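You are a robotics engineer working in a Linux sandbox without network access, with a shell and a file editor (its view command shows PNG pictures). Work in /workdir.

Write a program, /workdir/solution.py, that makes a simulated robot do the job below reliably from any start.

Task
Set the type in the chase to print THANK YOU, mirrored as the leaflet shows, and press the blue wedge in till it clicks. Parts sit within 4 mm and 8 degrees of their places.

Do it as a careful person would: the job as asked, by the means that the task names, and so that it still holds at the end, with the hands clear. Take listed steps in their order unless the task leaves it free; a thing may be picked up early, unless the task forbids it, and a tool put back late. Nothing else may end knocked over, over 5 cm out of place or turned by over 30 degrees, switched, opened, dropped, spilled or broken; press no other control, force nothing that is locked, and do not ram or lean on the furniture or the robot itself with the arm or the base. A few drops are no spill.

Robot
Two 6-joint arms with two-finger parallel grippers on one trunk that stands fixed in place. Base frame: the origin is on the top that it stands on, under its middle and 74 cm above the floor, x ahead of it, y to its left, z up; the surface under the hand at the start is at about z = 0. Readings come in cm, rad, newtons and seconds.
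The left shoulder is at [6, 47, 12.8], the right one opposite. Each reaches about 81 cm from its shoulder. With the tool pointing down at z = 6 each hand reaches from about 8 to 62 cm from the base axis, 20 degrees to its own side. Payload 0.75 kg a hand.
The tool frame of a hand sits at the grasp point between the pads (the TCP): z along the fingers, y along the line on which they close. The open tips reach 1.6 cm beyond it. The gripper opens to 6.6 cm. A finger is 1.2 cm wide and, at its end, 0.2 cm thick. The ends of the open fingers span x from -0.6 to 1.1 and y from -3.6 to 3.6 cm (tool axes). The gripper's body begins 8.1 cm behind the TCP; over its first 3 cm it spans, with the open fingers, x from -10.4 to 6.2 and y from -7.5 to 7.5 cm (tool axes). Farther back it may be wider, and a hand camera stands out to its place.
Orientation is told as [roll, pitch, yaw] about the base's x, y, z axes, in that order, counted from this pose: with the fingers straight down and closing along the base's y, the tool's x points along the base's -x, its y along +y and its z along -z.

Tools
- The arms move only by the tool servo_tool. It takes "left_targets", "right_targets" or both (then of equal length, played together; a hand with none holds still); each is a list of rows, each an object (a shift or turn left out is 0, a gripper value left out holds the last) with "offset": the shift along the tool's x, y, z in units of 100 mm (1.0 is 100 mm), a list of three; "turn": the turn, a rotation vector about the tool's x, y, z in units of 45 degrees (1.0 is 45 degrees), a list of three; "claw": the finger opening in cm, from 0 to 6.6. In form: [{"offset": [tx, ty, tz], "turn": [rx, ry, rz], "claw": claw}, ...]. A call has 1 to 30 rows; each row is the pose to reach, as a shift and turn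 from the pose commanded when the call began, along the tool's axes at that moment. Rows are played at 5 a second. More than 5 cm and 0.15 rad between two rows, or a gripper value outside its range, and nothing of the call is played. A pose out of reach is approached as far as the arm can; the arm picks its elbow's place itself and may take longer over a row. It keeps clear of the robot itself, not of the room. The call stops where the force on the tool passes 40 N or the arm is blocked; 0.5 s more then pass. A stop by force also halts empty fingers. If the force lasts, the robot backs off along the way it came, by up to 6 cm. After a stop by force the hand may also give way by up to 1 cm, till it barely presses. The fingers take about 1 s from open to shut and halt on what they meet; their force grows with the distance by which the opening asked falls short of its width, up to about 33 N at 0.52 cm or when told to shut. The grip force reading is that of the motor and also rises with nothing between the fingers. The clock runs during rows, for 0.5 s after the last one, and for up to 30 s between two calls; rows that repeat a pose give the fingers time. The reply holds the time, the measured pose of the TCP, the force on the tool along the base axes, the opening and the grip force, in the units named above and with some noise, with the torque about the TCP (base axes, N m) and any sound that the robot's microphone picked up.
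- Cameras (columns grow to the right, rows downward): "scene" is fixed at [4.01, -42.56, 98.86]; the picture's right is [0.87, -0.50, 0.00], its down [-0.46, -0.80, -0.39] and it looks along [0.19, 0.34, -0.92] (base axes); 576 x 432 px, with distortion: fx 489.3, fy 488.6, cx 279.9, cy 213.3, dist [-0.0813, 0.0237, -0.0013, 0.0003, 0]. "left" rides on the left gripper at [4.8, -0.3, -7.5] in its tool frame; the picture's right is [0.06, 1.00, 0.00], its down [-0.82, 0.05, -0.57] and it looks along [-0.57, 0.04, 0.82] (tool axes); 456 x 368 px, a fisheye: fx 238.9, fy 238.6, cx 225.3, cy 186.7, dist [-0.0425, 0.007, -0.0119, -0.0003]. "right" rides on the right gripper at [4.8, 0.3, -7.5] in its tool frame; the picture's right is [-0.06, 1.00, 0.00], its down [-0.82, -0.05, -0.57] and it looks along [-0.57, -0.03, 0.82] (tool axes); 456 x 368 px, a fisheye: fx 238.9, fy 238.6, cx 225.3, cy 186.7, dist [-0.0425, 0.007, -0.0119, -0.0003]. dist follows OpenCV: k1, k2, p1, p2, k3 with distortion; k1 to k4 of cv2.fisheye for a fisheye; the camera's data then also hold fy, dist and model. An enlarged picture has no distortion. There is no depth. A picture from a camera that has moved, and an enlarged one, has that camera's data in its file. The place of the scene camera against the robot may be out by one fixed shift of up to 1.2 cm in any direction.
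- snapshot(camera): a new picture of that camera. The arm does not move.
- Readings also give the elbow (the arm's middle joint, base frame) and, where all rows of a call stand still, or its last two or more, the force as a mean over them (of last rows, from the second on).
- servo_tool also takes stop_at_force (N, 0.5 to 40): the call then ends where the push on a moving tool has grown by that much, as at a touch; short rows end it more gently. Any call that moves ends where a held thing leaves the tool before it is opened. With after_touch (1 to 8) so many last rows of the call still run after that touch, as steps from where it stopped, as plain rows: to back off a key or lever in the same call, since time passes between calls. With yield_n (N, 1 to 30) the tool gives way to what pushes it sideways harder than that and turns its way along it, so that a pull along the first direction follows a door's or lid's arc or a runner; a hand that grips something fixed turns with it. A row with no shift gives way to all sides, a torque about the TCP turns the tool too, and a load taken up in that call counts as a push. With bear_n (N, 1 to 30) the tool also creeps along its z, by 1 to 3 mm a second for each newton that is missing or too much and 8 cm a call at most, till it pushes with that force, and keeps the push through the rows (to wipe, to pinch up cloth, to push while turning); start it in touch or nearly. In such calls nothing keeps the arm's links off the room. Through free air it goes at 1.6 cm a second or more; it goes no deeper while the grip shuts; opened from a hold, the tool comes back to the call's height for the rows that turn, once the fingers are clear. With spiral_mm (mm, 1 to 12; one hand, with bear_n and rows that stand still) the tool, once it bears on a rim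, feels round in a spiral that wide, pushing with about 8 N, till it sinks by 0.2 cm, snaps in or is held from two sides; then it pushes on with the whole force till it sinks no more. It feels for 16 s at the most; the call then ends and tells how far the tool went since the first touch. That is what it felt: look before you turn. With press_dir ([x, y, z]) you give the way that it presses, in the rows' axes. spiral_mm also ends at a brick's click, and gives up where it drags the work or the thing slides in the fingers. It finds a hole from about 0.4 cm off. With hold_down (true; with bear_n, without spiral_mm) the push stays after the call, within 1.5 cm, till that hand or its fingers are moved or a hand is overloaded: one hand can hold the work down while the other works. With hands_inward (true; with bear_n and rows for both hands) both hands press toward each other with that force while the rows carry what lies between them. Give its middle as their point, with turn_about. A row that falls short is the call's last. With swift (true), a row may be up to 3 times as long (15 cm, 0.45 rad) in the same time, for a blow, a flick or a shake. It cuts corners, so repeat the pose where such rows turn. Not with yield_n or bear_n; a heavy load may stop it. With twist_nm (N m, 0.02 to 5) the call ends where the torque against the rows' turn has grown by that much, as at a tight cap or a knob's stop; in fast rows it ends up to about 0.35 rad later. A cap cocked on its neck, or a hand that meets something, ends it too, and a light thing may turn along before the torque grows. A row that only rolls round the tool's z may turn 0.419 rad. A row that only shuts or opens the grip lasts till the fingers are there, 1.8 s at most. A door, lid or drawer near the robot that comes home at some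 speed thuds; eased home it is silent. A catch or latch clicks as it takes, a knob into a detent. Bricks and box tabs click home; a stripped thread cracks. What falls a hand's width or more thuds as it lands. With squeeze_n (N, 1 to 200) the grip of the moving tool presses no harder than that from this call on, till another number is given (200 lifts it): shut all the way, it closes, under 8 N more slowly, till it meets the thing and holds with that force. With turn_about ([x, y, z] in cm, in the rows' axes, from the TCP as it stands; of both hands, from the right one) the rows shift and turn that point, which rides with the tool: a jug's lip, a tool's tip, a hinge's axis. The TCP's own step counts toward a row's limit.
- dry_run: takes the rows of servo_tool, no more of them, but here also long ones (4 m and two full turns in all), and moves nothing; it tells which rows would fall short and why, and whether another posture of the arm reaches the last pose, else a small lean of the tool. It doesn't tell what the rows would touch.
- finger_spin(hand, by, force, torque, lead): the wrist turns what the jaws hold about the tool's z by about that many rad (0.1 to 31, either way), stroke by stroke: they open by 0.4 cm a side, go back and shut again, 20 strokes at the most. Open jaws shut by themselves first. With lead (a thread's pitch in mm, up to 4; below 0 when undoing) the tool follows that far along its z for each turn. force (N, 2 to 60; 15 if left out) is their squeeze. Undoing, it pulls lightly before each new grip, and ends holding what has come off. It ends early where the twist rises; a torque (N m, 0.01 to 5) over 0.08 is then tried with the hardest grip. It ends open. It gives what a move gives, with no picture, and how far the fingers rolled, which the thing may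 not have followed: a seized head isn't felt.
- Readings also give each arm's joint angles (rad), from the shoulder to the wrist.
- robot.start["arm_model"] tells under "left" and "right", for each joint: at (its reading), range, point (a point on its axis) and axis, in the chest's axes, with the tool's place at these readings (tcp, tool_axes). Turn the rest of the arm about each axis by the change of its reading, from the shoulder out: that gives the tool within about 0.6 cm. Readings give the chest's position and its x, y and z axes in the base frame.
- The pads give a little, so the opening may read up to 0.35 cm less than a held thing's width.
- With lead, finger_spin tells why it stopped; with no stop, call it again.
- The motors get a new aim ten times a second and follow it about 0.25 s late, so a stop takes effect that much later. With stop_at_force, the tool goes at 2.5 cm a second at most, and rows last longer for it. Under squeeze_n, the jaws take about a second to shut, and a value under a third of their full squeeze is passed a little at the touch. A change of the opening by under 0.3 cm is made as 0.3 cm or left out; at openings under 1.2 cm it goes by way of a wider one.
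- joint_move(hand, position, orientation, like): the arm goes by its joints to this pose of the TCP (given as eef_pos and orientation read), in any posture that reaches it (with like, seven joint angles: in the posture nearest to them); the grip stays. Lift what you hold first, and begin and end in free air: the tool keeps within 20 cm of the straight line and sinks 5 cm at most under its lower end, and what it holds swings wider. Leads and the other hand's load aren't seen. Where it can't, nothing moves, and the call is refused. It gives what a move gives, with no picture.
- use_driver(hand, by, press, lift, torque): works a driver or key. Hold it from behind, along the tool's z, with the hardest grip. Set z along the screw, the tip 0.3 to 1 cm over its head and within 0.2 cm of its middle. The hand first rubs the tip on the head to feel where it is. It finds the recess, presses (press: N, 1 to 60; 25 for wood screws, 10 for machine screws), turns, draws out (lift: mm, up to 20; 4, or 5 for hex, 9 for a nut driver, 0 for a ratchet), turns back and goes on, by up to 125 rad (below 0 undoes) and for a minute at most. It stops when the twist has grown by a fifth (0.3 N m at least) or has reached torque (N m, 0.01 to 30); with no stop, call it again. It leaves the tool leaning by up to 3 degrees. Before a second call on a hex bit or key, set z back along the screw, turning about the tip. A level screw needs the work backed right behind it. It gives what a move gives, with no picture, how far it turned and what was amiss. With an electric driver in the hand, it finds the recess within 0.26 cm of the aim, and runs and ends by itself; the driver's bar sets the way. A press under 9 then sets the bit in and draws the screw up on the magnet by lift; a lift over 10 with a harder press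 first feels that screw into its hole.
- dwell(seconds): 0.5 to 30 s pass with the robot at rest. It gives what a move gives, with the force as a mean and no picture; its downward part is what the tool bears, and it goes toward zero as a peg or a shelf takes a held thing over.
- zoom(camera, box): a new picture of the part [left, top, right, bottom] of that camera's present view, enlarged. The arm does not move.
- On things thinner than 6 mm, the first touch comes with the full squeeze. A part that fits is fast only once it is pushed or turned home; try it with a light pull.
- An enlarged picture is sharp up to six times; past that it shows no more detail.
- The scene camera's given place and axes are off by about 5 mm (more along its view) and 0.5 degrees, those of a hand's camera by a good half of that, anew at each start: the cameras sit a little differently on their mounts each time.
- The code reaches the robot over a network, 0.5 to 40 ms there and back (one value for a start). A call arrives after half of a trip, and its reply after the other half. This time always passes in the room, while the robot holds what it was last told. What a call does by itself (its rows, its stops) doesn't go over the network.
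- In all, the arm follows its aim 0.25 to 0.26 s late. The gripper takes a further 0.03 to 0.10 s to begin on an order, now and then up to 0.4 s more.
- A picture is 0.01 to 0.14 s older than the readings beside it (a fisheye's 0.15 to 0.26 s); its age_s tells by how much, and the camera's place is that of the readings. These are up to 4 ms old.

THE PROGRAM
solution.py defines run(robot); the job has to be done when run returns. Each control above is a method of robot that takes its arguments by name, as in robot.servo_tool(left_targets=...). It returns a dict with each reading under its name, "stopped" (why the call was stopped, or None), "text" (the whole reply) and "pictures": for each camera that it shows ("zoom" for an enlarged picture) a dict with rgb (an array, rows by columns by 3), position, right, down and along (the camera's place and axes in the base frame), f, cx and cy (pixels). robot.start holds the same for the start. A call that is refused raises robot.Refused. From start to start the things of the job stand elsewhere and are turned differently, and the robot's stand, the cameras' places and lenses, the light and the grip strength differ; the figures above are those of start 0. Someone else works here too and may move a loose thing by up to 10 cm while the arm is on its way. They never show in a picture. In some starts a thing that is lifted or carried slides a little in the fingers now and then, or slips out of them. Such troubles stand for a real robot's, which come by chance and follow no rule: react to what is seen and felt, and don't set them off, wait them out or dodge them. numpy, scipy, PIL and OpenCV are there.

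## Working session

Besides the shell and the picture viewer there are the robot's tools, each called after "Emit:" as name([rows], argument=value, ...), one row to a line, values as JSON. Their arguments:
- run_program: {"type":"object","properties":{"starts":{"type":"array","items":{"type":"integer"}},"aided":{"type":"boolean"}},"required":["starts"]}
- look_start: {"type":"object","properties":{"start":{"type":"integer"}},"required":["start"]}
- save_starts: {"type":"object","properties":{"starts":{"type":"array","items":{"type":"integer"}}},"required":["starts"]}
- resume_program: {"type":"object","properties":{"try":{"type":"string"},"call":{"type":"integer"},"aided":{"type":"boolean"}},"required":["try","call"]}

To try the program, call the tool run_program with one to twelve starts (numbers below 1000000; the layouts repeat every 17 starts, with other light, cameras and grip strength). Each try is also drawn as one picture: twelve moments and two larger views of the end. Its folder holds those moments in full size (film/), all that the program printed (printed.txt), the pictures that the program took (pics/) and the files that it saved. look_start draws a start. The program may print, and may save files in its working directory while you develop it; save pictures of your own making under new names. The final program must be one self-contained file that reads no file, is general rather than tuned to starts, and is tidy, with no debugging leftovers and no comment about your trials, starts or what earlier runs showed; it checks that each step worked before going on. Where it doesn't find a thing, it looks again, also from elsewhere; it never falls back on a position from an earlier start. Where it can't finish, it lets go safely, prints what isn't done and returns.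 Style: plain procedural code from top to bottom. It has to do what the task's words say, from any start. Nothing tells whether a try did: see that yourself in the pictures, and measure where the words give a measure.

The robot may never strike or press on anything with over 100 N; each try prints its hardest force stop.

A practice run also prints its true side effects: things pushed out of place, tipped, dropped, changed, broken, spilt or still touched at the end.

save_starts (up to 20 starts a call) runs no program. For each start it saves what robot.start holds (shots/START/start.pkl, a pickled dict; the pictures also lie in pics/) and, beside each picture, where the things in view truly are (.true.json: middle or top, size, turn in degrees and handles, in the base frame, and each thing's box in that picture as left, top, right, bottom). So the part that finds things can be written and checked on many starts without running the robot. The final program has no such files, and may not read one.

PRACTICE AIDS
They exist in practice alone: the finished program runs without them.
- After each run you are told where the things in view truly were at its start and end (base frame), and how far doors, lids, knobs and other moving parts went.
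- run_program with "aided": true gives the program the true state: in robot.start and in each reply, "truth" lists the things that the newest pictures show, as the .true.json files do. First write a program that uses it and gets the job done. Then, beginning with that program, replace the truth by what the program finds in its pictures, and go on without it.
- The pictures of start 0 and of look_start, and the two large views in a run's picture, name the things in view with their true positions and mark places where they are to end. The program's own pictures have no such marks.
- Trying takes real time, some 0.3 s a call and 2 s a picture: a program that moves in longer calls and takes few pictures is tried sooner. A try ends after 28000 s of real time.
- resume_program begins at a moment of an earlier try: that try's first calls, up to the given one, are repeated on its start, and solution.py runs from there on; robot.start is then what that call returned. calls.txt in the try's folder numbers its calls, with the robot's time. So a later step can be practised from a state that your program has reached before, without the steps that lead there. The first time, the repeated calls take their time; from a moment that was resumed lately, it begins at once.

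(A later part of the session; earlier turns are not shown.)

```bash
cd /workdir; cat src/e2_find.py src/f_survey.py
```

```text
# ---------------------------------------------------------------- finding things

PITCH = 0.15                               # of the views from above
PATCH = lattice((0, 0), (1.05, 1.45), 0.2, 0)


def mosaic(pics, points, measure):
    """A measure of the pictures at these level points, the steep views counting most."""
    total, count = 0, 0.02
    for pic in pics:
        shades, valid = from_above(pic, points)
        if valid.any():
            sight = pic.pose[:3, 3] - points
            weight = np.clip(sight[..., 2] / norm(sight, axis=2) - 0.7, 0, 1) * cv2.erode(valid.astype("u1"), np.ones((3, 3)))
            total, count = total + weight * measure(shades, valid), count + weight
    return np.broadcast_to(total / count, points.shape[:2]).astype("f4")


def whiteness(shades, valid):
    return likeness(shades, (0.02, -0.04))


def blockiness(shades, valid):
    """High where bare wood has edges that run both ways."""
    def spread(image):
        return cv2.GaussianBlur(image.astype("f4"), (0, 0), 1 / PITCH)

    gx, gy = [cv2.Sobel(shades, -1, *order) / 4 for order in ((1, 0), (0, 1))]
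    inside = cv2.erode(valid.astype("u1"), np.ones((5, 5)))
    scale = inside / ((gx ** 2 + gy ** 2).sum(axis=2) + 0.2 ** 2)
    xx, xy, yy = [spread(scale * (a * b).sum(axis=2)) for a, b in ((gx, gx), (gx, gy), (gy, gy))]
    weaker = (xx + yy) / 2 - np.hypot((xx - yy) / 2, xy)
    return weaker * spread(inside * likeness(shades, TINTS["wood"])) / (spread(inside) + 0.05)


def peaks(image, least, apart):
    """The image's highest points, as rows and columns, each standing apart from those before it."""
    image, found = image.copy(), []
    while image.max() > least and len(found) < 40:
        row, column = np.unravel_index(image.argmax(), image.shape)
        found.append((row, column))
        cv2.circle(image, (int(column), int(row)), int(apart / PITCH), 0, -1)
    return found


def ground(job, points):
    """The height of the table, the mat, the chase or the set type under these points."""
    frames, halves = solids_of([job.mat] + [thing for thing in job.things if thing.seated or thing.kind == "chase"])
    local = points @ frames[:, :3, :3].transpose(0, 2, 1) + frames[:, None, :3, 3]
    over = (np.abs(local[..., :2]) < halves[:, None, :2] - 0.15).all(axis=2)
    return (over * (points[:, 2] - local[..., 2] + halves[:, None, 2])).max(axis=0)


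def at_rest(job, kind, place):
    """The pose raised or lowered till the thing touches what is under it."""
    points = apply(place, SKINS[kind])
    return shift(z=(ground(job, points) - points[:, 2]).max()) @ place


SKINS = {kind: np.vstack([skin(solid, 0.5) for solid in SOLIDS[kind]]) for kind in LOOKS}


def levelled(kind, place):
    """The pose turned about the thing's middle till its uppermost face is level."""
    axis = np.abs(place[2, :3]).argmax()
    up = place[:3, axis] * np.sign(place[2, axis])
    return turn(np.cross(up, Z) / np.sinc(np.arccos(min(1, up[2])) / np.pi), middle(make_thing(kind, place))) @ place


def refine(job, thing, pics, others):
    """Match a thing again, taking it to lie flat on its ground where it nearly does."""
    flat = at_rest(job, thing.kind, levelled(thing.kind, thing.pose))
    free = match(thing.kind, thing.pose, pics, [0.05] * 3 + [0.1] * 3, others)
    if np.abs(free.pose[2, :3]).max() > np.cos(0.2):
        firm = match(thing.kind, flat, pics, [1e-4, 1e-4, 0.05, 0.2, 0.2, 0.02], others)
        if firm.score > free.score - 0.07:
            return firm
    return free


def views_of(pics, point, count):
    """The pictures that show a point best, from different sides."""
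    ring = point + 1.5 * np.array([X, -X, Y, -Y])
    pics = [pic for pic in pics if sample(pic.valid, project(pic, np.vstack([point, ring]))).sum() >= 4]
    sights = [(pic.pose[:3, 3] - point) / norm(pic.pose[:3, 3] - point) for pic in pics]
    merits = np.array([pic.f * sight[2] / norm(pic.pose[:3, 3] - point) for pic, sight in zip(pics, sights)])
    chosen = []
    for _ in range(min(count, len(pics))):
        chosen.append(merits.argmax())
        merits = merits * np.minimum(1, norm(sights - sights[chosen[-1]], axis=1) / 0.6 + 0.2)
        merits[chosen] = -1
    return [pics[i] for i in chosen]


def attitudes():
    """The ways in which a block can lie with its letter in sight."""
    steps = np.arange(24) * np.pi / 12
    result = [rot(Z * yaw) for yaw in steps]
    result += [rot(rot(Z * side) @ X * 0.42) @ rot(Z * yaw) for side in steps[::6] for yaw in steps]
    return result + [rot(Z * yaw) @ rot(X * np.pi / 2) @ rot(Z * roll) for yaw in steps for roll in steps[::6]]


ATTITUDES = attitudes()


def letters_near(job, spot, pic):
    """Blocks that one picture suggests near a point, the likeliest first."""
    eye = pic.pose[:3, 3]
    plane = lattice((0, 0), (2.65, 3.05), 0.2, 0)
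    found = []
    for rotation in ATTITUDES:
        hub = spot + 1.1 * rotation[:, 2]
        if rotation[:, 2] @ (eye - hub) / norm(eye - hub) < (0.25 if rotation[2, 2] < 0.5 else 0.55):
            continue
        shades, valid = from_above(pic, hub + plane @ rotation.T)
        for kinds in ([kind for kind in KINDS if kind != "heart"], ["heart"]):
            stencils = np.stack([ink_at(kind, PATCH.reshape(-1, 3), 0.12, (eye - hub) @ rotation) for kind in kinds], axis=1)
            marks = inkiness(kinds[0], shades)
            marks[~valid] = np.median(marks)
            windows = np.lib.stride_tricks.sliding_window_view(marks, PATCH.shape[:2])
            fits = correlation(windows.reshape(-1, len(stencils)), stencils)
            window, kind = np.unravel_index(fits.argmax(), fits.shape)
            offset = (np.array(np.unravel_index(window, windows.shape[:2])) - np.array(windows.shape[:2]) // 2) * 0.2
            found.append((fits.max(), kinds[kind], pose(rotation, hub + rotation[:, :2] @ offset)))
    things = []
    for score, kind, face in sorted(found, key=lambda item: -item[0])[:5]:
        sight = face[:3, 3] - eye
        place = face @ shift(z=-(SHOULDER + FACE) / 2)
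        place = shift(*sight * (at_rest(job, kind, place)[2, 3] - place[2, 3]) / sight[2]) @ place
        things.append(make_thing(kind, place, score))
    return things


def best_of(kind, places, pics, reach, others):
    """The pose among these that fits the pictures best, the poses differing in their place only."""
    seen = sightings(kind, places[len(places) // 2], pics, others)
    scores = rate(kind, places, seen, reach)[0]
    return make_thing(kind, places[scores.argmax()], scores.max())


def shifted(place, reach, pitch):
    places = np.tile(place, ((2 * int(reach / pitch) + 1) ** 2, 1, 1))
    places[:, :3, 3] += lattice((0, 0), (reach, reach), pitch, 0).reshape(-1, 3)
    return places


def alike(one, other, distance, angle):
    change = difference(one.pose @ shift(z=1), other.pose @ shift(z=1))
    return one.kind == other.kind and norm(change[3:]) < distance and norm(change[:3]) < angle


def pick_best(job, guesses, pics, others, count, spread):
    """Match the likeliest of these guesses and return the one that fits best, if it convinces."""
    chosen, fitted = [], []
    for guess in sorted(guesses, key=lambda thing: -thing.score):
        if len(chosen) == count or (chosen and guess.score < chosen[0].score - 0.25):
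            break
        if not any(alike(guess, other, 0.7, 0.55) for other in chosen):
            chosen.append(guess)
            fitted.append(match(guess.kind, guess.pose, pics, spread, others))
    best = max(fitted, key=lambda thing: thing.score, default=None)
    return refine(job, best, pics, others) if best and convincing(best) else None


def borne_out(thing, ink=0.25):
    """Whether the pictures agree with a matched thing."""
    return thing.edge > 0.42 and thing.paint > 0.45 and (thing.facing < 0.25 or thing.ink > ink)


def convincing(thing):
    """Whether they also show what it is."""
    if thing.kind in KINDS:
        return borne_out(thing, 0.64) and thing.paint > 0.55 and thing.facing > 0.25
    return thing.edge > 0.48 and thing.paint > (0.8 if thing.kind == "blank" else 0.55)


def lettered_near(job, spot, pics, others):
    guesses = [thing for pic in pics for thing in letters_near(job, spot, pic) if thing.score > 0.55]
    for thing in guesses:
        thing.score += 0.4 * judge(thing.kind, thing.pose, pics, others).score
    return pick_best(job, guesses, pics, others, 4, [0.12] * 3 + [0.2] * 3)


def block_near(job, spot, pics, others):
    """The block near a point: with its letter if that shows, else as a blank. None if there is none."""
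    spot = np.r_[spot[:2], ground(job, spot[None])[0] + 1.15]
    pics = views_of(pics, spot, 4)
    thing = lettered_near(job, spot, pics, others)
    if thing or not pics:
        return thing
    guesses = []
    for yaw, roll in product(np.arange(12) * np.pi / 12, (0, np.pi / 2)):
        place = pose(rot(Z * yaw) @ rot(X * np.pi / 2) @ rot(Z * roll), spot) @ shift(z=-SHOULDER / 2)
        guesses.append(best_of("blank", shifted(at_rest(job, "blank", place), 1.25, 0.4), pics[:3], 0.2, others))
    thing = pick_best(job, [guess for guess in guesses if guess.score > 0.4], pics, others, 3, [0.12] * 3 + [0.25] * 3)
    return thing and (lettered_near(job, middle(thing), pics, others) or thing)


def stick_near(job, kind, spot, yaw, pics, others):
    """The bar or the wedge, lying about there and that way, or None."""
    spot = np.r_[spot[:2], 1.6]
    pics = views_of(pics, spot, 4)
    guesses = []
    rolls = (0,) if kind == "bar" else (0, 1.1, 1.57, -1.1, -1.57)
    for roll, (turned, pitch) in product(rolls, ((0, 0), (-0.07, 0), (0.07, 0), (0, -0.13), (0, 0.13))):
        place = pose(rot(Z * (yaw + turned)) @ rot(Y * pitch) @ rot(X * roll), spot) @ shift(z=-0.8)
        guesses.append(best_of(kind, shifted(at_rest(job, kind, place), 1.25, 0.3), pics, 0.2, others))
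    return pick_best(job, guesses, pics, others, 3, [0.06] * 3 + [0.25] * 3)


def stick_spots(kind, pics, points, mask):
    """Places and directions of long patches of the bar's or the wedge's colour."""
    colour = mosaic(pics, points, lambda shades, valid: likeness(shades, TINTS[kind]) ** 2) * mask.astype("f4")
    yaws = np.arange(24) * np.pi / 24
    offsets = lattice((0, 0), (7, 7), PITCH, 0)
    fits = []
    for yaw in yaws:
        along, across = np.abs(offsets @ rot(Z * yaw)).transpose(2, 0, 1)[:2]
        core, halo = (along < 5.7) & (across < 0.7), (along < 7) & (across < 2.4)
        fits.append(cv2.filter2D(colour, -1, 1.5 * core / core.sum() - halo / halo.sum()))
    fits = np.array(fits)
    return [(points[peak], yaws[fits[:, peak[0], peak[1]].argmax()]) for peak in peaks(fits.max(axis=0), 0.12, 8)[:2]]


def before_leaflet(job, points):
    local = apply(inv(job.leaflet.pose), points * (1, 1, 0))
    return (local[..., 1] < 0) | (np.abs(local[..., 0]) - np.maximum(0, local[..., 1] - 2) > LEAFLET_WIDTH / 2 + 0.5)


def overlap(thing, others):
    core = (apply(thing.pose, SKINS[thing.kind]) + middle(thing)) / 2
    return bool(others) and gaps(core, solids_of(others)).min() < 0


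def around(thing, points):
    """Which of these level points lie over or just beside a thing."""
    level = points.reshape(-1, 3) * (1, 1, 0) + Z * middle(thing)[2]
    return gaps(level, solids_of([thing])).reshape(points.shape[:2]) < (1.5 if thing.kind in WIDTH else 0.6)


def find_leaflet(job, pics):
    """Place the leaflet by the line along which its white foot meets the table."""
    edge = job.mat.pose[:2, 3] + (MAT_SIZE[0] / 2, 0)
    points = lattice(edge + (5, 0), (5, 16), PITCH, 0.2)
    rise = cv2.Sobel(cv2.GaussianBlur(mosaic(pics, points, whiteness), (0, 0), 2), -1, 0, 1)
    across = points[0, :, 1] - edge[1]
    _, foot, slope = max((sample(rise, np.c_[np.arange(len(across)), (foot + slope * across) / PITCH]).sum(), foot, slope)
                         for foot, slope in product(np.arange(1, 9, PITCH), np.arange(-0.15, 0.15, 0.01)))
    place = shift(edge[0] + foot, edge[1]) @ turn(-Z * (np.pi / 2 + slope))
    white = mosaic(pics, apply(place, lattice((0, 0.6), (34, 0.3), PITCH, 0.2)), whiteness).mean(axis=1)
    along = np.convolve(white - 0.4, np.ones(int(LEAFLET_WIDTH / PITCH)), "same").argmax() - len(white) // 2
    job.leaflet.pose = place @ shift(along * PITCH) @ turn(-X * LEAFLET_LEAN)


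def find_chase(job, pics):
    """The chase, found by its red tab and its walls."""
    points = lattice(job.mat.pose[:2, 3], MAT_SIZE / 2, PITCH, MAT_TOP + 1.5)
    red = cv2.GaussianBlur(mosaic(pics, points, lambda shades, valid: likeness(shades, TINTS["chase"])), (0, 0), 0.8 / PITCH)
    guesses = []
    for peak, yaw in product(peaks(red, 0.15, 4)[:6], np.arange(4) * np.pi / 2):
        place = shift(*points[peak][:2], MAT_TOP + FLOOR) @ turn(Z * yaw) @ shift(y=-SOLIDS["chase"][1][0][1])
        guesses.append(best_of("chase", shifted(place, 1, 0.33), views_of(pics, place[:3, 3], 4), 0.2, []))
    if not guesses:
        return None
    best = max(guesses, key=lambda thing: thing.score)
    best = match("chase", best.pose, views_of(pics, best.pose[:3, 3], 5), [1e-4, 1e-4, 0.04, 0.3, 0.3, 0.02])
    return best if best.edge > 0.5 else None


def find_parts(job, pics, centre, half):
    """Add to the job's things the parts that these pictures show round a centre."""
    points = lattice(centre, half, PITCH, 1.8)
    for kind in ("wedge", "bar"):
        if all(thing.kind != kind for thing in job.things):
            spots = stick_spots(kind, pics, points, before_leaflet(job, points))
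            found = [stick_near(job, kind, spot, yaw, pics, job.things) for spot, yaw in spots]
            job.things += sorted(filter(None, found), key=lambda thing: -thing.score)[:1]
    points = lattice(centre, half, PITCH, 2.3)
    promise = mosaic(pics, points, blockiness) * before_leaflet(job, points)
    parts = [thing for thing in job.things if thing.kind != "chase"]
    for thing in parts:
        promise[around(thing, points)] = 0
    for _ in range(45):
        smooth = cv2.GaussianBlur(promise, (0, 0), 0.9 / PITCH)
        if smooth.max() < 0.04:
            break
        spot = points[np.unravel_index(smooth.argmax(), smooth.shape)]
        promise[norm(points - spot, axis=2) < 1.7] = 0
        thing = block_near(job, spot, pics, job.things)
        if thing and not overlap(thing, parts) and before_leaflet(job, middle(thing)):
            job.things.append(thing)
            parts.append(thing)
            promise[around(thing, points)] = 0


# ---------------------------------------------------------------- the first look round

def mat_fit(pics, centre, reach, pitch):
    """The place near centre, in steps of pitch, at which the mat's outline fits the green best."""
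    points = lattice(centre, MAT_SIZE / 2 + reach, 0.5, MAT_TOP)
    votes = np.zeros(points.shape[:2], "f4")
    for pic in pics:
        shades, valid = from_above(pic, points)
        votes += valid * (is_green(shades) - 1.0 * (tint(shades)[..., 0] > 0.07))
    outline = np.ones((2 * MAT_SIZE + 1).astype(int), "f4")
    fits = cv2.matchTemplate(np.clip(votes, -1, 1), outline, cv2.TM_CCORR)[::int(2 * pitch), ::int(2 * pitch)]
    return centre - reach + pitch * np.array(np.unravel_index(fits.argmax(), fits.shape))


def scene_picture(job):
    height, width = job.robot.start["pictures"]["scene"]["rgb"].shape[:2]
    raw = job.robot.zoom(camera="scene", box=[0, 0, width, height])["pictures"]["zoom"]
    pic = make_picture(raw, camera_pose(raw))
    shades, valid = from_above(pic, lattice((32, 0), (18, 45), 0.5, MAT_TOP))
    recast(pic, cast_of(shades[valid], 0.12))
    dbg_pic(job, None, pic, raw)  # dbg
    return pic


def place_mat(job, centre):
    """Put the mat there, and the leaflet as near behind it as it can stand until it has been seen."""
    job.mat.pose = shift(*centre)
    job.leaflet.pose = job.mat.pose @ shift(MAT_SIZE[0] / 2 + 2) @ turn(-Z * np.pi / 2) @ turn(-X * LEAFLET_LEAN)


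def find_mat(job):
    """The mat's rough place, from the scene camera with the arms in two different places."""
    pics = [scene_picture(job)]
    for arm in job.arms:
        park(job, arm)
    pics.append(scene_picture(job))
    place_mat(job, mat_fit(pics, np.array([32.0, 0.0]), np.array([22, 40]), 0.5))
    job.fixtures += [job.mat, job.leaflet]


def learn_arm(job, arm):
    """Look at the mat from many sides and work out the arm's errors and its camera's colour cast."""
    centre, side = job.mat.pose[:2, 3], np.sign(arm.points[1, 1])
    end = centre[1] + side * (MAT_SIZE[1] / 2 - 7)
    inner = side * min(side * end - 4, max(side * centre[1], abs(arm.points[1, 1]) - 46))
    pics = []
    for i in range(20):
        if i >= 9 and len(arm.fixes) >= 8:
            break
        target = np.array([centre[0] + 5 * np.cos(2.1 * i) - 1, inner + (end - inner) * (i % 9) / 8, MAT_TOP])
        slant = (0.1, 0.6, 0.35)[i % 3] * np.array([np.cos(2.4 * i), np.sin(2.4 * i)])
        pics.append(look(job, target, (22, 25, 27)[i % 3], slant, arms=[arm], spin=1.1 * i - 2))
    pics = [pic for pic in pics if pic]
    if len(arm.fixes) < 5:
        raise Trouble("the %s camera does not make out the mat" % arm.name)
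    calibrate(arm, whole=True)
    arm.cast = np.median(np.vstack([tint(pic.shades)[is_green(pic.shades)] + pic.cast for pic in pics]), axis=0) - MAT_TINT
    for pic in pics:
        recast(pic, arm.cast)
        pic.pose = tool_pose(arm, pic.q) @ lens(arm)
    seen = mat_fit(pics, centre, np.array([8, 8]), GRID)
    if not any(other.calibrated for other in job.arms):
        place_mat(job, seen - arm.errors[15:])
    offset = job.mat.pose[:2, 3] - seen
    arm.errors[15:] += offset
    arm.fixes = [(q, shift(*offset) @ place) for q, place in arm.fixes]
    for pic in pics:
        pic.pose = shift(*offset) @ pic.pose
    arm.calibrated = True
    say(job, arm.name, len(arm.fixes), "of", len(pics), "errors", arm.errors[:12] * 57.3, arm.errors[12:], "cast", arm.cast, "offset", offset)  # dbg
    return pics


def survey(job, slant=(0, 0)):
    """Pictures from above of the mat and the table round it."""
    pics = []
    for arm in job.arms:
        if not arm.calibrated:
            pics += learn_arm(job, arm)
        spots = lattice(job.mat.pose[:2, 3], (15, 33), 1, 2)[1::14, 1::16]
        spots[:, 1::2] = spots[::-1, 1::2]
        spots = spots.transpose(1, 0, 2).reshape(-1, 3)
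        side = np.sign(arm.points[1, 1])
        for spot in spots[::int(side)]:
            if (spot[1] > 0) == (side > 0):
                pics.append(look(job, spot, 23, slant, arms=[arm], spin=np.pi * (spot[0] > job.mat.pose[0, 3] + 5)))
    return [pic for pic in pics if pic]


def first_look(job):
    """Find the mat, the leaflet, the chase, the parts and the free places on the mat."""
    find_mat(job)
    pics = survey(job)
    find_leaflet(job, pics)
    job.chase = find_chase(job, pics)
    if job.chase is None:
        pics += survey(job, (0.3, 0.2))
        job.chase = find_chase(job, pics)
    if job.chase is None:
        raise Trouble("the chase is not to be seen")
    job.things.append(job.chase)
    job.setter = min(job.arms, key=lambda arm: norm(arm.points[1, :2] - job.chase.pose[:2, 3]))
    find_parts(job, pics, job.mat.pose[:2, 3], FIELD)
    points = lattice(job.mat.pose[:2, 3], MAT_SIZE / 2 + 1, 0.5, MAT_TOP)
    green = cv2.blur(mosaic(pics, points, lambda shades, valid: is_green(shades)), (2, 2))
    job.taken = points[(green < 0.45) | (ground(job, points.reshape(-1, 3)).reshape(green.shape) < 0.1)]


# ---------------------------------------------------------------- keeping track of the parts

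FIELD = (26, 44)                           # how far from the mat's middle parts are looked for


def others_than(job, thing):
    return [other for other in job.things if other is not thing]


def loose(job, *kinds):
    return [thing for thing in job.things if thing.kind in kinds and not thing.seated]


def size_of(thing):
    """The radius that a close picture of a part has to take in."""
    return 3.8 if thing.kind in WIDTH else 7.5


def lose(job, thing, spot):
    """Strike a part off the list, to be searched for round a point."""
    say(job, "LOST", thing.kind, spot)  # dbg
    job.things = others_than(job, thing)
    job.clues.append(spot)


def search(job):
    """Look for lost parts where they were last known, or with no such clue all over."""
    if job.clues:
        centre, half = job.clues.pop()[:2], (13, 13)
        pics = [look(job, np.r_[centre + 5 * side, 2], 22, -0.15 * side) for side in np.array([(1, 1), (1, -1), (-1, -1), (-1, 1)])]
    else:
        centre, half = job.mat.pose[:2, 3], FIELD
        pics = survey(job, job.random.uniform(-0.3, 0.3, 2))
    pics = [pic for pic in pics if pic]
    for thing in loose(job, *WIDTH, "bar", "wedge"):
        views = views_of(pics, middle(thing), 3)
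        if len(views) > 1 and (np.abs(middle(thing)[:2] - centre) < half).all():
            if not borne_out(match(thing.kind, thing.pose, views, [0.02] * 3 + [0.15] * 3, others_than(job, thing))):
                job.things = others_than(job, thing)
    find_parts(job, pics, centre, half)
    say(job, "searched:", [(t.kind, np.round(middle(t)[:2]).tolist()) for t in job.things if not t.seated])  # dbg


def inspect(job, thing):
    """Look at a part closely, from more sides till its letter shows, and correct its kind and pose."""
    spot, others = middle(thing), others_than(job, thing)
    if thing.kind in WIDTH and abs(thing.pose[2, 2]) < 0.7:
        face = thing.pose[:2, 2] / norm(thing.pose[:2, 2])
        beside = face[::-1] * (1, -1)
        slants = [-0.8 * face, 0.8 * face if thing.kind == "blank" else 0.4 * beside, 0.8 * beside, -0.8 * beside]
    else:
        diagonal = thing.pose[:2, :2] @ (0.2, 0.3)
        slants = [diagonal, -diagonal] + [0.8 * side for side in np.array([(1, 0), (0, 1), (-1, 0), (0, -1)])]
    pics, found = [], None
    for count, slant in enumerate(slants, 1):
        pics += filter(None, [look(job, spot, 11 + size_of(thing), slant, size_of(thing))])
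        if len(pics) < 2 and count < len(slants):
            continue
        if thing.kind in WIDTH:
            found = block_near(job, spot, pics, others)
        else:
            found = stick_near(job, thing.kind, spot, np.arctan2(thing.pose[1, 0], thing.pose[0, 0]), pics, others)
        if found is None or found.kind not in WIDTH or found.ink > 0.75:
            break
    if found is None or overlap(found, [other for other in others if other is not job.chase]):
        lose(job, thing, spot)
        return False
    say(job, "inspected", thing.kind, "->", found.kind, "e%.2f p%.2f i%.2f f%.1f" % (found.edge, found.paint, found.ink, found.facing))  # dbg
    thing.kind, thing.pose, thing.ink = found.kind, found.pose, found.ink
    say_truth(job, thing)  # dbg
    return True


def certainty(thing):
    """How far a block's reading is to be trusted: below 0.75 unless it was seen well and stands face up."""
    return thing.ink - (lean(thing.pose) > 0.8)


def locate(job, kind):
    """A loose part of this kind, just seen from close by; or else a block to be turned over and read again."""
    searches, seen = 0, []
    for _ in range(30):
        blocks = sorted(loose(job, *WIDTH) if kind in KINDS else [], key=certainty)
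        known = sorted(loose(job, kind), key=lambda thing: 20 * lean(thing.pose) + norm(middle(thing) - job.setter.points[1]))
        doubted = [thing for thing in blocks if certainty(thing) < 0.75 + searches and all(thing is not other for other in seen)]
        if known or (doubted and not job.clues):
            thing = (known or doubted)[0]
            seen.append(thing)
            if inspect(job, thing) and thing.kind == kind:
                return thing
        elif blocks and certainty(blocks[0]) <= 0 and not job.clues:
            return blocks[0]
        elif searches < 2:
            searches += not job.clues
            search(job)
        else:
            break
    return None
```

```bash
cd /workdir; cat src/g_plan.py src/h_work.py
```

```text
# ---------------------------------------------------------------- choosing grips and places

SLACK = 1.2                                # how much wider than a part the fingers open for it
STANDOFF = 5.0
TILT = 0.8                                 # the most that the hand leans to take or leave a part


def make_grip(tips, closing, approach, width):
    """A grip in a part's frame: where the fingertips are, the line they close on and the way they point."""
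    tool = pose(np.c_[np.cross(closing, approach), closing, approach], tips) @ shift(-PAD, 0, -TIP)
    return SimpleNamespace(tool=tool, width=width)


def setting_grips(kind):
    """Grips from straight above that keep the fingers over the chase's walls."""
    height, closing, width = {"bar": (0.75, Y, 1.6), "wedge": (2.3, X, 4.4)}.get(kind, (SHOULDER - 0.78, Y, LENGTH))
    return [make_grip(height * Z, side * closing, -Z, width) for side in (1, -1)]


def handling_grips(thing):
    """Deeper grips from all sides, to move a part or stand it up."""
    if thing.kind == "wedge":
        holds = [(2.0 * Z, 0.05, X, 4.4), (1.6 * Z, 0.2, Z, 3.2)]
    elif thing.kind == "bar":
        holds = [(0.8 * Z, 0.2, Y, 1.6)]
    else:
        holds = [(1.1 * Z, 0.4, axis, width) for axis, width in ((X, WIDTH[thing.kind]), (Y, LENGTH), (Z, FACE))]
    grips = []
    for (centre, depth, axis, width), side, angle in product(holds, (1, -1), (0, -0.3, 0.3, -0.55, 0.55, -0.79, 0.79)):
        down = -thing.pose[2, :3]
        if abs(down @ axis) < 0.6:
            down = down - (down @ axis) * axis
            approach = rot(axis * angle) @ down / norm(down)
            grips.append(make_grip(centre + depth * approach, side * axis, approach, width))
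    return grips


def hand_room(tool, opening, solids):
    """The room to spare round the open hand at this pose and on its way there."""
    ends = np.vstack(fingers(opening))
    return min(min(room(ends, tool @ shift(z=-back), solids) - 0.12, room(HAND, tool @ shift(z=-back), solids) - 0.6)
               for back in (0, 2.5))


def reach(arm, tool):
    """The postures for a pose of the tool and for standing back from it, or None."""
    q = posture(arm, tool)
    back = None if q is None else posture(arm, tool @ shift(z=-STANDOFF), q)
    return None if back is None else (q, back)


def takes(job, thing, place, grips, arms, cants=(0,)):
    """The ways to take a part that lies at place. A canted hand rolls the part straight as it shuts."""
    solids = solids_of(job.fixtures + others_than(job, thing) + [make_thing(thing.kind, place)])
    for grip, arm in product(grips, arms):
        for cant in cants:
            pinch = grip.tool @ turn(X * cant, TIP * Z)
            tilt = np.arccos(min(1, -(place @ pinch)[2, 2]))
            postures = tilt < TILT + 0.1 and reach(arm, place @ pinch)
            if not postures:
                break
            space = hand_room(place @ pinch, grip.width + SLACK, solids)
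            if space > -job.daring:
                cost = 0.5 * tilt + 3 * abs(cant) - 3 * min(space, 0.4) + 0.3 * (arm is not job.setter)
                cost += 0.05 * effort(arm, postures[1]) + job.random.uniform(0, job.daring)
                yield SimpleNamespace(arm=arm, grip=grip, pinch=pinch, q=postures[0], back=postures[1], cost=cost)
                break


def setting_takes(job, thing, place):
    """The ways in which the setting arm can take a part so as to set it in the chase."""
    slot = next((slot for slot in job.slots if slot.kind == thing.kind and not slot.thing), job.slots[0])
    solids, grips = solids_of(job.fixtures), []
    for grip in setting_grips(thing.kind):
        tool = job.chase.pose @ slot.pose @ grip.tool
        if reach(job.setter, tool) and room(HAND, tool, solids) > 1:
            grips.append(grip)
    return takes(job, thing, place, grips, [job.setter])


def stage_of(kind, up):
    """0 for a part that stands with this axis up, 1 if it lies on its side, 2 if on its face."""
    return 0 if kind == "bar" else int(1 - np.round(up[2] * 0.75))


def rests(thing, grip):
    """The axes with which a part held so can be left upward, each with the lean of the hand that it takes."""
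    ups = (Z,) if thing.kind == "bar" else (Z, Y, -Y) if thing.kind == "wedge" else (Z, X, -X, Y, -Y, -Z)
    topple = 0.35 if thing.kind in WIDTH else 0.1
    for up in ups:
        tilt = np.arccos(np.clip(-grip.tool[:3, 2] @ up, -1, 1))
        if abs(grip.tool[:3, 1] @ up) < 0.1 and tilt < TILT + topple:
            yield up, tilt, topple


def gets_on(job, thing, place, up):
    """Whether a part left at place can be set from there or turned further toward upright."""
    if thing.kind == "blank":
        return True
    stage = stage_of(thing.kind, up)
    if stage == 0:
        return any(setting_takes(job, thing, place))
    grips = [grip for grip in handling_grips(make_thing(thing.kind, place))
             if any(stage_of(thing.kind, axis) < stage for axis, _, _ in rests(thing, grip))]
    return any(takes(job, thing, place, grips, [job.setter]))


def free_spots(job, arm, thing):
    """Points on the mat within easy reach of this arm and the setting one, the roomiest first."""
    points = lattice(job.mat.pose[:2, 3], MAT_SIZE / 2 - 2, 1, MAT_TOP + 1).reshape(-1, 3)
    space = gaps(points, obstacles(job, thing, job.mat))
    bare = cKDTree(job.taken[:, :2]).query(points[:, :2])[0]
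    away, stretch = [norm(points[:, :2] - one.points[1, :2], axis=1) for one in (job.setter, arm)]
    merit = np.minimum(space, 7) + np.minimum(bare, 3) - 0.04 * norm(points - middle(thing), axis=1)
    merit -= 0.1 * np.abs(away - 38) + 0.25 * np.maximum(np.maximum(away, stretch) - 52, 0)
    merit += job.random.uniform(0, 10 * job.daring, len(points))
    spots = []
    for i in np.argsort(-merit):
        if space[i] > 2.8 and bare[i] > 2 and away[i] < 58 and all(norm(points[i] - spot) > 2.5 for spot in spots):
            spots.append(points[i])
    return spots


def puts(job, arm, thing, grip, up, spots):
    """Poses at which an arm can leave a part with this axis up, each with the postures for it."""
    solids, loose_solids = obstacles(job, thing), obstacles(job, thing, job.mat)
    taken = cKDTree(job.taken[:, :2])
    tilt, topple = next((tilt, topple) for axis, tilt, topple in rests(thing, grip) if axis @ up > 0.9)
    level = pose(rot(np.cross(up, Z) * np.pi / 2) if up[2] == 0 else rot(X * np.pi * (up[2] < 0)))
    level = level @ shift(*-SOLIDS[thing.kind][0][0])
    righting = np.cross(level[:3, :3] @ grip.tool[:3, 2], -Z) / max(np.sin(tilt), 1e-6)
    for spot, yaw in product(spots, np.arange(12) * np.pi / 6):
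        if norm(spot[:2] - arm.points[1, :2]) > 60 + 20 * np.sin(tilt):
            continue
        final = at_rest(job, thing.kind, shift(*spot) @ turn(Z * yaw) @ level)
        body = apply(final, SKINS[thing.kind])
        if taken.query(body[:, :2])[0].min() < 0.6 or gaps(body, loose_solids).min() < 1.2:
            continue
        for left in sorted({max(0, tilt - TILT), min(topple, max(0, tilt - 0.5))}):
            place = at_rest(job, thing.kind, shift(*spot) @ turn(Z * yaw) @ turn(righting * left) @ level)
            postures = reach(arm, place @ grip.tool)
            if postures and hand_room(place @ grip.tool, grip.width + SLACK, solids) > 0:
                if gets_on(job, thing, final, up):
                    yield SimpleNamespace(place=place, final=final, q=postures[0])
                break


def moves(job, thing):
    """Ways to bring a part nearer to being set: a take, and the axis that is to point up after it."""
    now = stage_of(thing.kind, thing.pose[2, :3])
    options = []
    for take in takes(job, thing, thing.pose, handling_grips(thing), job.arms, (0, 0.17, -0.17)):
        for up, tilt, _ in rests(thing, take.grip):
            stage = stage_of(thing.kind, up)
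            if thing.kind == "blank":
                stage = int((up @ thing.pose[2, :3] > 0.7) == thing.staged)
            if stage <= now or thing.kind == "blank":
                options.append((stage, take.cost + 0.5 * tilt + 2 * max(0, tilt - TILT), take, up))
    spots = {arm.name: free_spots(job, arm, thing) for arm in job.arms}
    for stage in range(3):
        for _, _, take, up in sorted((option for option in options if option[0] == stage), key=lambda option: option[1])[:10]:
            if any(puts(job, take.arm, thing, take.grip, up, spots[take.arm.name])):
                yield take, up


# ---------------------------------------------------------------- taking and leaving parts

GUARD = 30                                 # newtons at which a move toward something ends


def holding(arm):
    return arm.held is not None and abs(arm.opening - arm.hold.width + 0.1) < (0.9 if arm.held.kind == "blank" else 0.45)


def rise(job, arm, height=4.0):
    """Lift the hand straight up, or as nearly so as the arm reaches."""
    tool = tool_pose(arm)
    inward = arm.points[1] - tool[:3, 3]
    for draw in (0, 0.03, 0.1):
        goal = shift(*inward[:2] * draw, height) @ tool
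        if posture(arm, goal, arm.q) is not None:
            return glide(job, arm, goal, step=0.8)
    return False


def pick(job, thing, take):
    """Take a part and lift it. False, with nothing touched, if the arm cannot get there."""
    arm, grip = take.arm, take.grip
    if not travel(job, arm, take.back, beyond=[take.q]):
        return False
    pic = take_picture(job, arm, window_on(arm, middle(thing), size_of(thing)))
    seen = match(thing.kind, thing.pose, [pic], [0.005, 0.005, 0.02, 0.15, 0.15, 0.02], others_than(job, thing))
    say(job, "pick", thing.kind, arm.name, "tilt %.0f w%.1f" % (np.degrees(np.arccos(-tool_pose(arm)[2, 2])), grip.width), "e%.2f p%.2f i%.2f" % (seen.edge, seen.paint, seen.ink), difference(seen.pose, thing.pose)[3:])  # dbg
    if not borne_out(seen):
        lose(job, thing, middle(thing))
        raise Trouble("the part has been moved")
    thing.pose = seen.pose
    goal = thing.pose @ take.pinch
    glide(job, arm, goal @ shift(z=-3), hold=2, claw=grip.width + SLACK + 0.7 * (thing.kind == "blank"))
    if glide(job, arm, goal, step=0.5, hold=1, stop_at_force=GUARD) and 0.25 < miss_of(arm, goal) < 0.8:
        glide(job, arm, goal @ shift(z=-1.5), step=0.5)
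        glide(job, arm, goal, step=0.5, hold=1, stop_at_force=GUARD)
    if miss_of(arm, goal) > 0.5:
        raise Trouble("the fingers met something on their way to the part")
    miss = difference(inv(tool_pose(arm)) @ thing.pose, inv(take.pinch))
    set_claw(job, arm, 0, rows=4)
    arm.held, arm.hold, arm.grip = thing, grip, nudge(inv(grip.tool), miss * (0, 1, 0, 1, 0, 1))
    say(job, "   closed", arm.opening, "miss", miss * [57, 57, 57, 1, 1, 1])  # dbg
    if not (holding(arm) and rise(job, arm) and holding(arm)):
        raise Trouble("the part is not in the fingers")
    return True


def release(job, arm, slack):
    """Open the fingers a little, draw back and open them fully."""
    thing, tool = arm.held, tool_pose(arm)
    thing.pose, arm.held = tool @ arm.grip, None
    set_claw(job, arm, min(OPEN, arm.opening + 0.1 + slack))
    if posture(arm, tool @ shift(z=-STANDOFF), arm.q) is None:
        rise(job, arm)
    else:
        glide(job, arm, tool @ shift(z=-STANDOFF), step=0.8)
    set_claw(job, arm, OPEN, rows=2)


def put_down(job, arm, up):
    """Leave the held part on a free place of the mat with this axis up. False if there is none to be had."""
    thing, tried = arm.held, 0
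    for put in puts(job, arm, thing, arm.hold, up, free_spots(job, arm, thing)):
        goal = shift(z=0.08) @ put.place @ inv(arm.grip)
        above = posture(arm, shift(z=4) @ goal, put.q)
        if above is not None and travel(job, arm, above, beyond=[put.q]):
            say(job, "put", thing.kind, "at", put.final[:2, 3], "tilt %.0f, left %.0f" % (np.degrees(np.arccos(-goal[2, 2])), np.degrees(norm(difference(put.place, put.final)[:3]))))  # dbg
            if not (holding(arm) and glide(job, arm, goal, step=0.6, hold=1, stop_at_force=GUARD)) or tool_pose(arm)[2, 3] > goal[2, 3] + 0.8:
                job.taken = np.vstack([job.taken, put.final[:3, 3]])
                raise Trouble("the part cannot be put down there")
            release(job, arm, SLACK)
            thing.pose, thing.staged = put.final, True
            return True
        tried += 1
        if tried > 12:
            break
    return False


def move(job, thing):
    """Bring a part to the setting arm, standing it up if that can be done in one go."""
    for count, (take, up) in enumerate(moves(job, thing)):
        if pick(job, thing, take):
            if put_down(job, take.arm, up):
                return
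            break
        if count > 8:
            break
    raise Trouble("no way to move the %s" % thing.kind)


def recover(job):
    """After trouble: hands empty and raised, and a part that got away marked for a search."""
    for arm in job.arms:
        if arm.held and not holding(arm):
            lose(job, arm.held, tool_pose(arm)[:3, 3])
            arm.held = None
            set_claw(job, arm, min(OPEN, arm.hold.width + 0.7))
        if tool_pose(arm)[2, 3] < 7:
            rise(job, arm, 9 - tool_pose(arm)[2, 3])
        if arm.held:
            ups = sorted(rests(arm.held, arm.hold), key=lambda rest: rest[1])
            if not any(put_down(job, arm, up) for up, _, _ in ups):
                place = tool_pose(arm) @ arm.grip
                glide(job, arm, shift(z=0.3) @ at_rest(job, arm.held.kind, place) @ inv(arm.grip), step=0.5, stop_at_force=15)
                release(job, arm, SLACK)
        if arm.opening < OPEN - 0.3:
            set_claw(job, arm, OPEN)


# ---------------------------------------------------------------- setting the type

ROWS = (("T", "H", "A", "N", "K"), ("bar",), ("heart", "Y", "O", "U", "heart"), ("wedge",))
HOVER = 3.5                                # a part's foot over the chase's floor before it goes in


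def make_slots():
    """The parts' places in the chase, packed toward its far right corner, in the leaflet's order."""
    slots, top = [], POCKET[1] / 2
    for row, kinds in enumerate(ROWS):
        right = POCKET[0] / 2
        for kind in kinds:
            width, depth = 2 * SOLIDS[kind][0][1][:2]
            slots.append(SimpleNamespace(kind=kind, row=row, pose=shift(right - width / 2, top - depth / 2), thing=None))
            right -= width
        top -= depth
    return slots


def leeway(job, slot):
    """The gaps between a slot and what is set or the walls: to its right, to its left and beyond it."""
    half = SOLIDS[slot.kind][0][1]
    x, y = slot.pose[:2, 3]
    right, left, beyond = POCKET[0] / 2 - x, POCKET[0] / 2 + x, POCKET[1] / 2 - y
    for other in job.slots:
        if other.thing:
            points = apply(inv(job.chase.pose @ slot.pose) @ other.thing.pose, SKINS[other.kind])
            if other.row < slot.row:
                beyond = points[np.abs(points[:, 0]) < half[0] + 0.6, 1].min(initial=beyond)
            elif other.row == slot.row and other.pose[0, 3] > x:
                right = min(right, points[:, 0].min())
            elif other.row == slot.row:
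                left = min(left, -points[:, 0].max())
    return right - half[0], left - half[0], beyond - half[1]


def route(job, arm, slot, attempt):
    """The held part's way into its slot, as poses relative to the slot: on the way down, and then along the floor."""
    right, left, beyond = leeway(job, slot)
    push = 0.2 + 0.08 * attempt
    if slot.kind not in WIDTH:
        y, tilt = -0.15 if slot.kind == "wedge" else min(beyond, 0) - 0.95, turn(Y * 0.09)
        down = [shift(-0.5, y, HOVER + 0.5) @ tilt, shift(-0.5, y, 1.05) @ tilt, shift(push, y, 1.05) @ tilt,
                shift(push - 0.08, y, 0.55), shift(-0.03, y, 0.12)]
        return down, []
    tips = apply(inv(arm.grip), np.vstack(fingers(arm.opening)))[:, 2].min()
    low = max(0.1, (WALL if slot.row == 0 else 1.6) + 0.2 - tips)
    if low > 0.8:
        raise Trouble("the block sits too deep in the fingers")
    x, y = min(right, 0) - 0.35, min(beyond, 0) - 0.35
    y = max(y, (y + 0.35 - POCKET[1] / 2 + LENGTH / 2 - slot.pose[1, 3]) / 2)
    if x + left > 0.3:
        return [shift(x, y, HOVER), shift(x, y, low)], [shift(x, 0.12, low), shift(push, -0.03, low)]
    level = WALL + 0.25 + 0.12 * (0, 1, -1)[attempt % 3]
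    return [shift(x, y, HOVER), shift(x, y, level), shift(push, y, level), shift(push / 2, y, low)], [shift(0.05, 0.1, low)]


def check_grip(job, arm):
    """See how the part sits in the fingers now."""
    thing = arm.held
    spots = [1.5 * Z] if thing.kind in WIDTH else [Z - 3.5 * X, Z + 3.5 * X]
    pics = [take_picture(job, arm, window_on(arm, apply(tool_pose(arm) @ arm.grip, spot), 3.6)) for spot in spots]
    pics = [SimpleNamespace(**dict(vars(pic), pose=lens(arm))) for pic in pics]
    kept = match(thing.kind, arm.grip, pics, [0.005, 0.01, 0.005, 0.06, 0.03, 0.04])
    slid = match(thing.kind, arm.grip, pics, [0.01, 0.12, 0.01, 0.35, 0.04, 0.3])
    seen = kept if kept.score > slid.score - 0.04 else slid
    say(job, "   in hand", "kept" if seen is kept else "SLID", "%.2f/%.2f e%.2f p%.2f i%.2f" % (kept.score, slid.score, seen.edge, seen.paint, seen.ink), difference(seen.pose, arm.grip) * [57, 57, 57, 1, 1, 1])  # dbg
    if not borne_out(seen) or lean(pose(DOWN) @ seen.pose) > 0.25:
        raise Trouble("the %s has slid in the fingers" % thing.kind)
    arm.grip = seen.pose
    say_truth(job, make_thing(thing.kind, tool_pose(arm) @ arm.grip))  # dbg


def lead_in(job, arm, slot, places, **options):
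    """Move the held part through poses relative to its slot. Returns where it has got to."""
    origin = job.chase.pose @ slot.pose
    glide(job, arm, *[origin @ place @ inv(arm.grip) for place in places], step=0.3, hold=2, learn=False, **options)
    if not holding(arm):
        raise Trouble("the %s has left the fingers" % slot.kind)
    now = inv(origin) @ tool_pose(arm) @ arm.grip
    say(job, "   led to", places[-1][:3, 3], "now", now[:3, 3], np.degrees(rotvec(now[:3, :3])), "F", arm.force)  # dbg
    return now[:3, 3]


def press_home(job, arm, slot, clicks):
    """Press the wedge down harder and harder till it clicks."""
    for depth in np.arange(0.3, 1.6, 0.25):
        if job.clicks > clicks or arm.force[2] > 36:
            break
        lead_in(job, arm, slot, [shift(-0.08, -0.1, -depth)])
    lead_in(job, arm, slot, [shift(-0.08, -0.1, 0.05)])
    return job.clicks > clicks


def insert(job, arm, slot):
    """Lower the held part into its slot, feeling its way along its neighbours, and leave it there."""
    thing, clicks = arm.held, job.clicks
    origin = job.chase.pose @ slot.pose
    start = origin @ route(job, arm, slot, 0)[0][0] @ inv(arm.grip)
    above = posture(arm, start)
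    if above is None or not travel(job, arm, above):
        raise Trouble("the %s arm cannot get over the chase" % arm.name)
    for attempt in range(3):
        check_grip(job, arm)
        down, along = route(job, arm, slot, attempt)
        settle(job, arm, origin @ down[0] @ inv(arm.grip), within=0.15, tries=2)
        now = lead_in(job, arm, slot, down[1:], stop_at_force=GUARD)
        if now[2] < down[-1][2, 3] + (0.35 if arm.force[2] > 10 else 0.65):
            break
        lead_in(job, arm, slot, [shift(*now[:2], HOVER), down[0]])
    else:
        raise Trouble("the %s does not go into its place" % thing.kind)
    if along:
        lead_in(job, arm, slot, along)
    if thing.kind == "wedge" and not press_home(job, arm, slot, clicks):
        raise Trouble("the wedge does not click")
    release(job, arm, 0.7)
    thing.seated, slot.thing = True, thing


def review(job):
    """Look into the chase. A part that does not sit in its slot counts as loose again."""
    centre = apply(job.chase.pose, 2 * Z)
    pics = [look(job, centre, 18, slant, 8.5, [job.setter]) for slant in ((0.3, 0.2), (-0.15, -0.25))]
    pics = [pic for pic in pics if pic]
    chase = match("chase", job.chase.pose, pics, [1e-4, 1e-4, 0.005, 0.1, 0.1, 0.005], others_than(job, job.chase))
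    say(job, "review chase e%.2f" % chase.edge, difference(chase.pose, job.chase.pose)[2:] * [57, 1, 1, 1])  # dbg
    if chase.edge > 0.45:
        job.chase.pose = chase.pose
    notes = []  # dbg
    for slot in job.slots:
        if slot.thing:
            thing, origin = slot.thing, job.chase.pose @ slot.pose
            known = inv(origin) @ thing.pose
            guesses = [origin @ shift(*known[:2, 3]) @ turn(Z * heading(known))] + [origin] * bool(norm(known[:2, 3]) > 0.3)
            seen = max((match(thing.kind, guess, pics, [1e-4, 1e-4, 0.03, 0.15, 0.15, 0.02], others_than(job, thing))
                        for guess in guesses), key=lambda seen: seen.score)
            off = inv(origin) @ seen.pose
            free = slot.kind == "bar" and not any(other.thing for other in job.slots if other.row > slot.row)
            notes.append("%s(%.2f %.2f %.0f e%.0f p%.0f i%.0f)" % (slot.kind, *off[:2, 3], np.degrees(heading(off)), 100 * seen.edge, 100 * seen.paint, 100 * seen.ink))  # dbg
            if borne_out(seen, 0.5) and norm(off[:2, 3]) < (1.4 if free else 0.6) and abs(heading(off)) < 0.14:
                thing.pose = seen.pose
            else:
                thing.seated, slot.thing = False, None
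                notes.append("UNSEATED")  # dbg
    say(job, "   ", " ".join(notes))  # dbg


def advance(job, slot):
    """One step toward filling a slot: set its part, or first bring it to where it can be set from."""
    thing = locate(job, slot.kind)
    if thing is None:
        return False
    options = setting_takes(job, thing, thing.pose) if thing.kind == slot.kind else []
    if any(pick(job, thing, take) for take in sorted(options, key=lambda take: take.cost)):
        insert(job, job.setter, slot)
        review(job)
    else:
        move(job, thing)
    return True
```

```bash
cd /workdir; cat src/dbg.py src/main.py; cat exp/sub.py; cat exp/show.py
```

```text
import pickle, time
DBG = dict(calls=[], pics=[], notes=[], t0=time.time(), log=open('log.txt', 'w'))
def dbg_reply(job, reply):
    job.clock = reply['clock']
    DBG['calls'].append({k: v for k, v in reply.items() if k not in ('pictures', 'text', 'truth')})
    if 'truth' in reply: job.truth = reply['truth']
    extra = [l for l in reply['text'].split('\n') if not l.startswith(('clock', 'left_', 'right_', 'chest', 'left joints', 'right joints', 'stops so'))]
    if extra: say(job, '  reply:', extra)
def say(job, *a):
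    print('[%.0f|c%d|p%d]' % (getattr(job, 'clock', 0), len(DBG['calls']), len(DBG['pics'])), *[np.round(x, 2) if isinstance(x, (np.ndarray, float, np.floating)) else x for x in a], file=DBG['log'], flush=True)
def dbg_pic(job, arm, pic, raw):
    pic.index = len(DBG['pics'])
    name = 'dbg%03d.jpg' % (pic.index + 1)
    cv2.imwrite(name, np.ascontiguousarray(raw['rgb'][..., ::-1]), [cv2.IMWRITE_JPEG_QUALITY, 97, cv2.IMWRITE_JPEG_SAMPLING_FACTOR, cv2.IMWRITE_JPEG_SAMPLING_FACTOR_444])
    DBG['pics'].append(dict(arm=arm.name if arm else None, opening=arm.opening if arm else None, pic=pic, lens=lens(arm) if arm else None,
        raw={k: v for k, v in raw.items() if k != 'rgb'}, file=name, clock=getattr(job, 'clock', 0), valid=cv2.imencode('.png', pic.valid)[1],
        mount=arm.mount.copy() if arm else None, held=getattr(arm, 'held', None) and (arm.held.kind, arm.grip.copy()),
        things=[(t.kind, t.pose.copy(), t.seated) for t in getattr(job, 'things', [])]))
    if hasattr(job, 'setter'): dbg_slim(1)
def dbg_slim(keep=0):
    for p in DBG['pics'][:len(DBG['pics']) - keep]:
        if 'pic' in p: p['attrs'] = {k: v for k, v in vars(p.pop('pic')).items() if k not in ('shades', 'valid')}
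def dbg_dump(job, end=True):
    dbg_slim()
    DBG['start'] = {k: v for k, v in job.robot.start.items() if k != 'pictures'}
    DBG['job'] = {k: v for k, v in vars(job).items() if k not in ('robot', 'pics', 'recent')}
    pickle.dump(dict(DBG, log=None), open('log.pkl', 'wb'))
    if end:
        import resource
        print('real %.0f cpu %.0f mem %.0f' % (time.time() - DBG['t0'], time.process_time(), resource.getrusage(0).ru_maxrss / 1e3))
np.set_printoptions(precision=2, suppress=True, linewidth=200)

class Counter:
    def __init__(self, robot, n=0): self.robot, self.n, self.start, self.Refused = robot, n, robot.start, robot.Refused
    def __getattr__(self, name):
        def call(**k):
            self.n += 1
            return getattr(self.robot, name)(**k)
        return call
def checkpoint(job, name):
    state = {k: v for k, v in vars(job).items() if k != 'robot'}
    pickle.dump((job.robot.n, state), open('ck_%s.pkl' % name, 'wb'))
    dbg_dump(job, False)
    say(job, 'CHECKPOINT', name, 'call', job.robot.n)
def restore(robot, path):
    n, state = pickle.load(open(path, 'rb'))
    return SimpleNamespace(robot=Counter(robot, n), **state)
def true_things(job):
    out = []
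    m = job.true_mat
    for t in job.truth:
        n = t['name'].split()
        k = n[1].upper() if n[0] == 'letter' else {'heart': 'heart', 'walnut': 'bar', 'blue': 'wedge', 'steel': 'chase'}.get(n[0])
        if k: out.append(SimpleNamespace(kind=k, c=np.array(t['centre']) + np.r_[job.mat.pose[:2, 3] - m, 0], yaw=t['yaw'], tilt=t['tilt'], z=t['foot_top_z']))
    return out
def say_truth(job, thing):
    if not hasattr(job, 'truth'): return
    for t in job.truth:
        if 'board' in t['name']: job.true_mat = np.array(t['centre'][:2])
        if 'chase' in t['name'] and not hasattr(job, 'true_mat'): job.true_mat = np.array(t['centre'][:2]) + (3.2, 0)
    if not hasattr(job, 'true_mat'): job.true_mat = np.array([22.5, 2.0])
    c = apply(thing.pose, (0, {'chase': -0.65}.get(thing.kind, 0), {'bar': .8, 'wedge': 1.6, 'chase': .45}.get(thing.kind, 1.15)))
    ts = [t for t in true_things(job) if t.kind == thing.kind]
    t = min(ts, key=lambda t: norm(t.c - c)) if ts else None
    say(job, '    est', thing.kind, c, 'yaw %.1f lean %.1f' % (np.degrees(heading(thing.pose)), np.degrees(lean(thing.pose))), *(['| true', t.c, t.yaw, t.tilt, t.z, 'err', c - t.c] if t else []))


# ---------------------------------------------------------------- the job

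def start_job(robot):
    job = SimpleNamespace(
        robot=robot, arms=[make_arm(robot.start, name) for name in ("left", "right")], slots=make_slots(),
        mat=make_thing("mat", shift()), leaflet=make_thing("leaflet", shift()), things=[], clues=[],
        clicks=0, daring=0.0, random=np.random.default_rng(0))
    job.fixtures = [make_thing("trunk", shift())] + [make_thing("stand", shift(*arm.points[0, :2])) for arm in job.arms]
    job.robot = Counter(robot)  # dbg
    for arm in job.arms:
        anchor(job, arm)
    return job


def try_recover(job):
    for _ in range(3):
        try:
            return recover(job)
        except (Trouble, job.robot.Refused) as trouble:
            print("while recovering:", trouble)


def set_type(job):
    """Fill the slots in their order. Each gets a number of steps, and less room is asked for after trouble."""
    steps = [0] * len(job.slots)
    while not all(slot.thing for slot in job.slots):
        index = next(i for i, slot in enumerate(job.slots) if not slot.thing)
        slot = job.slots[index]
        checkpoint(job, "%d_%d" % (index, steps[index]))  # dbg
        steps[index] += 1
        job.daring = 0.1 * np.clip(steps[index] - 3, 0, 4)
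        if steps[index] > 12:
            raise Trouble("the %s cannot be set" % slot.kind)
        try:
            found = advance(job, slot)
        except (Trouble, job.robot.Refused) as trouble:
            print("setting the %s: %s" % (slot.kind, trouble))
            say(job, "TROUBLE", trouble)  # dbg
            try_recover(job)
            continue
        if not found:
            raise Trouble("the %s is not to be found" % slot.kind)


def run(robot):
    job = restore(robot, RESUME) if RESUME else start_job(robot)  # dbg
    #final job = start_job(robot)
    try:
        if not RESUME:  # dbg
            first_look(job)
            say(job, "found", [(t.kind, np.round(middle(t)[:2]).tolist(), int(np.degrees(lean(t.pose)))) for t in job.things])  # dbg
        set_type(job)
    except (Trouble, job.robot.Refused) as trouble:
        print("stopping:", trouble)
        try_recover(job)
    except Exception:  # dbg
        import traceback; traceback.print_exc(file=DBG['log']); print('CRASH')  # dbg
    for arm in job.arms:
        try:
            park(job, arm)
        except (Trouble, job.robot.Refused) as trouble:
            print(trouble)
    missing = [slot.kind for slot in job.slots if not slot.thing]
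    print("not set: " + ", ".join(missing) if missing else "THANK YOU is set and the wedge has clicked in")
    dbg_dump(job)  # dbg
def sub(p,*pairs):
    p='/workdir/src/'+p
    s=open(p).read()
    for a,b in pairs:
        assert s.count(a)==1,(p,a,s.count(a))
        s=s.replace(a,b)
    open(p,'w').write(s)
exec(open('/workdir/exp/off.py').read())
L,job,pics=load(sys.argv[1],[int(a) for a in sys.argv[2:]])
ims=[]
for a in sys.argv[2:]:
    p=pics[int(a)-1]
    th=[make_thing(k,q) for k,q,s in p.info['things'] if not (p.info['held'] and k==p.info['held'][0])] if os.environ.get('D') else []
    im=draw(p,th); s=420/im.shape[1]
    ims.append(label(cv2.resize(im,None,fx=s,fy=s,interpolation=cv2.INTER_AREA),a))
H=max(i.shape[0] for i in ims)
ims=[cv2.copyMakeBorder(i,0,H-i.shape[0],0,420-i.shape[1],0) for i in ims]
while len(ims)%3 and len(ims)>3: ims.append(ims[0]*0)
cv2.imwrite('tmp/a.png',np.vstack([np.hstack(ims[i:i+3]) for i in range(0,len(ims),3)]))
```

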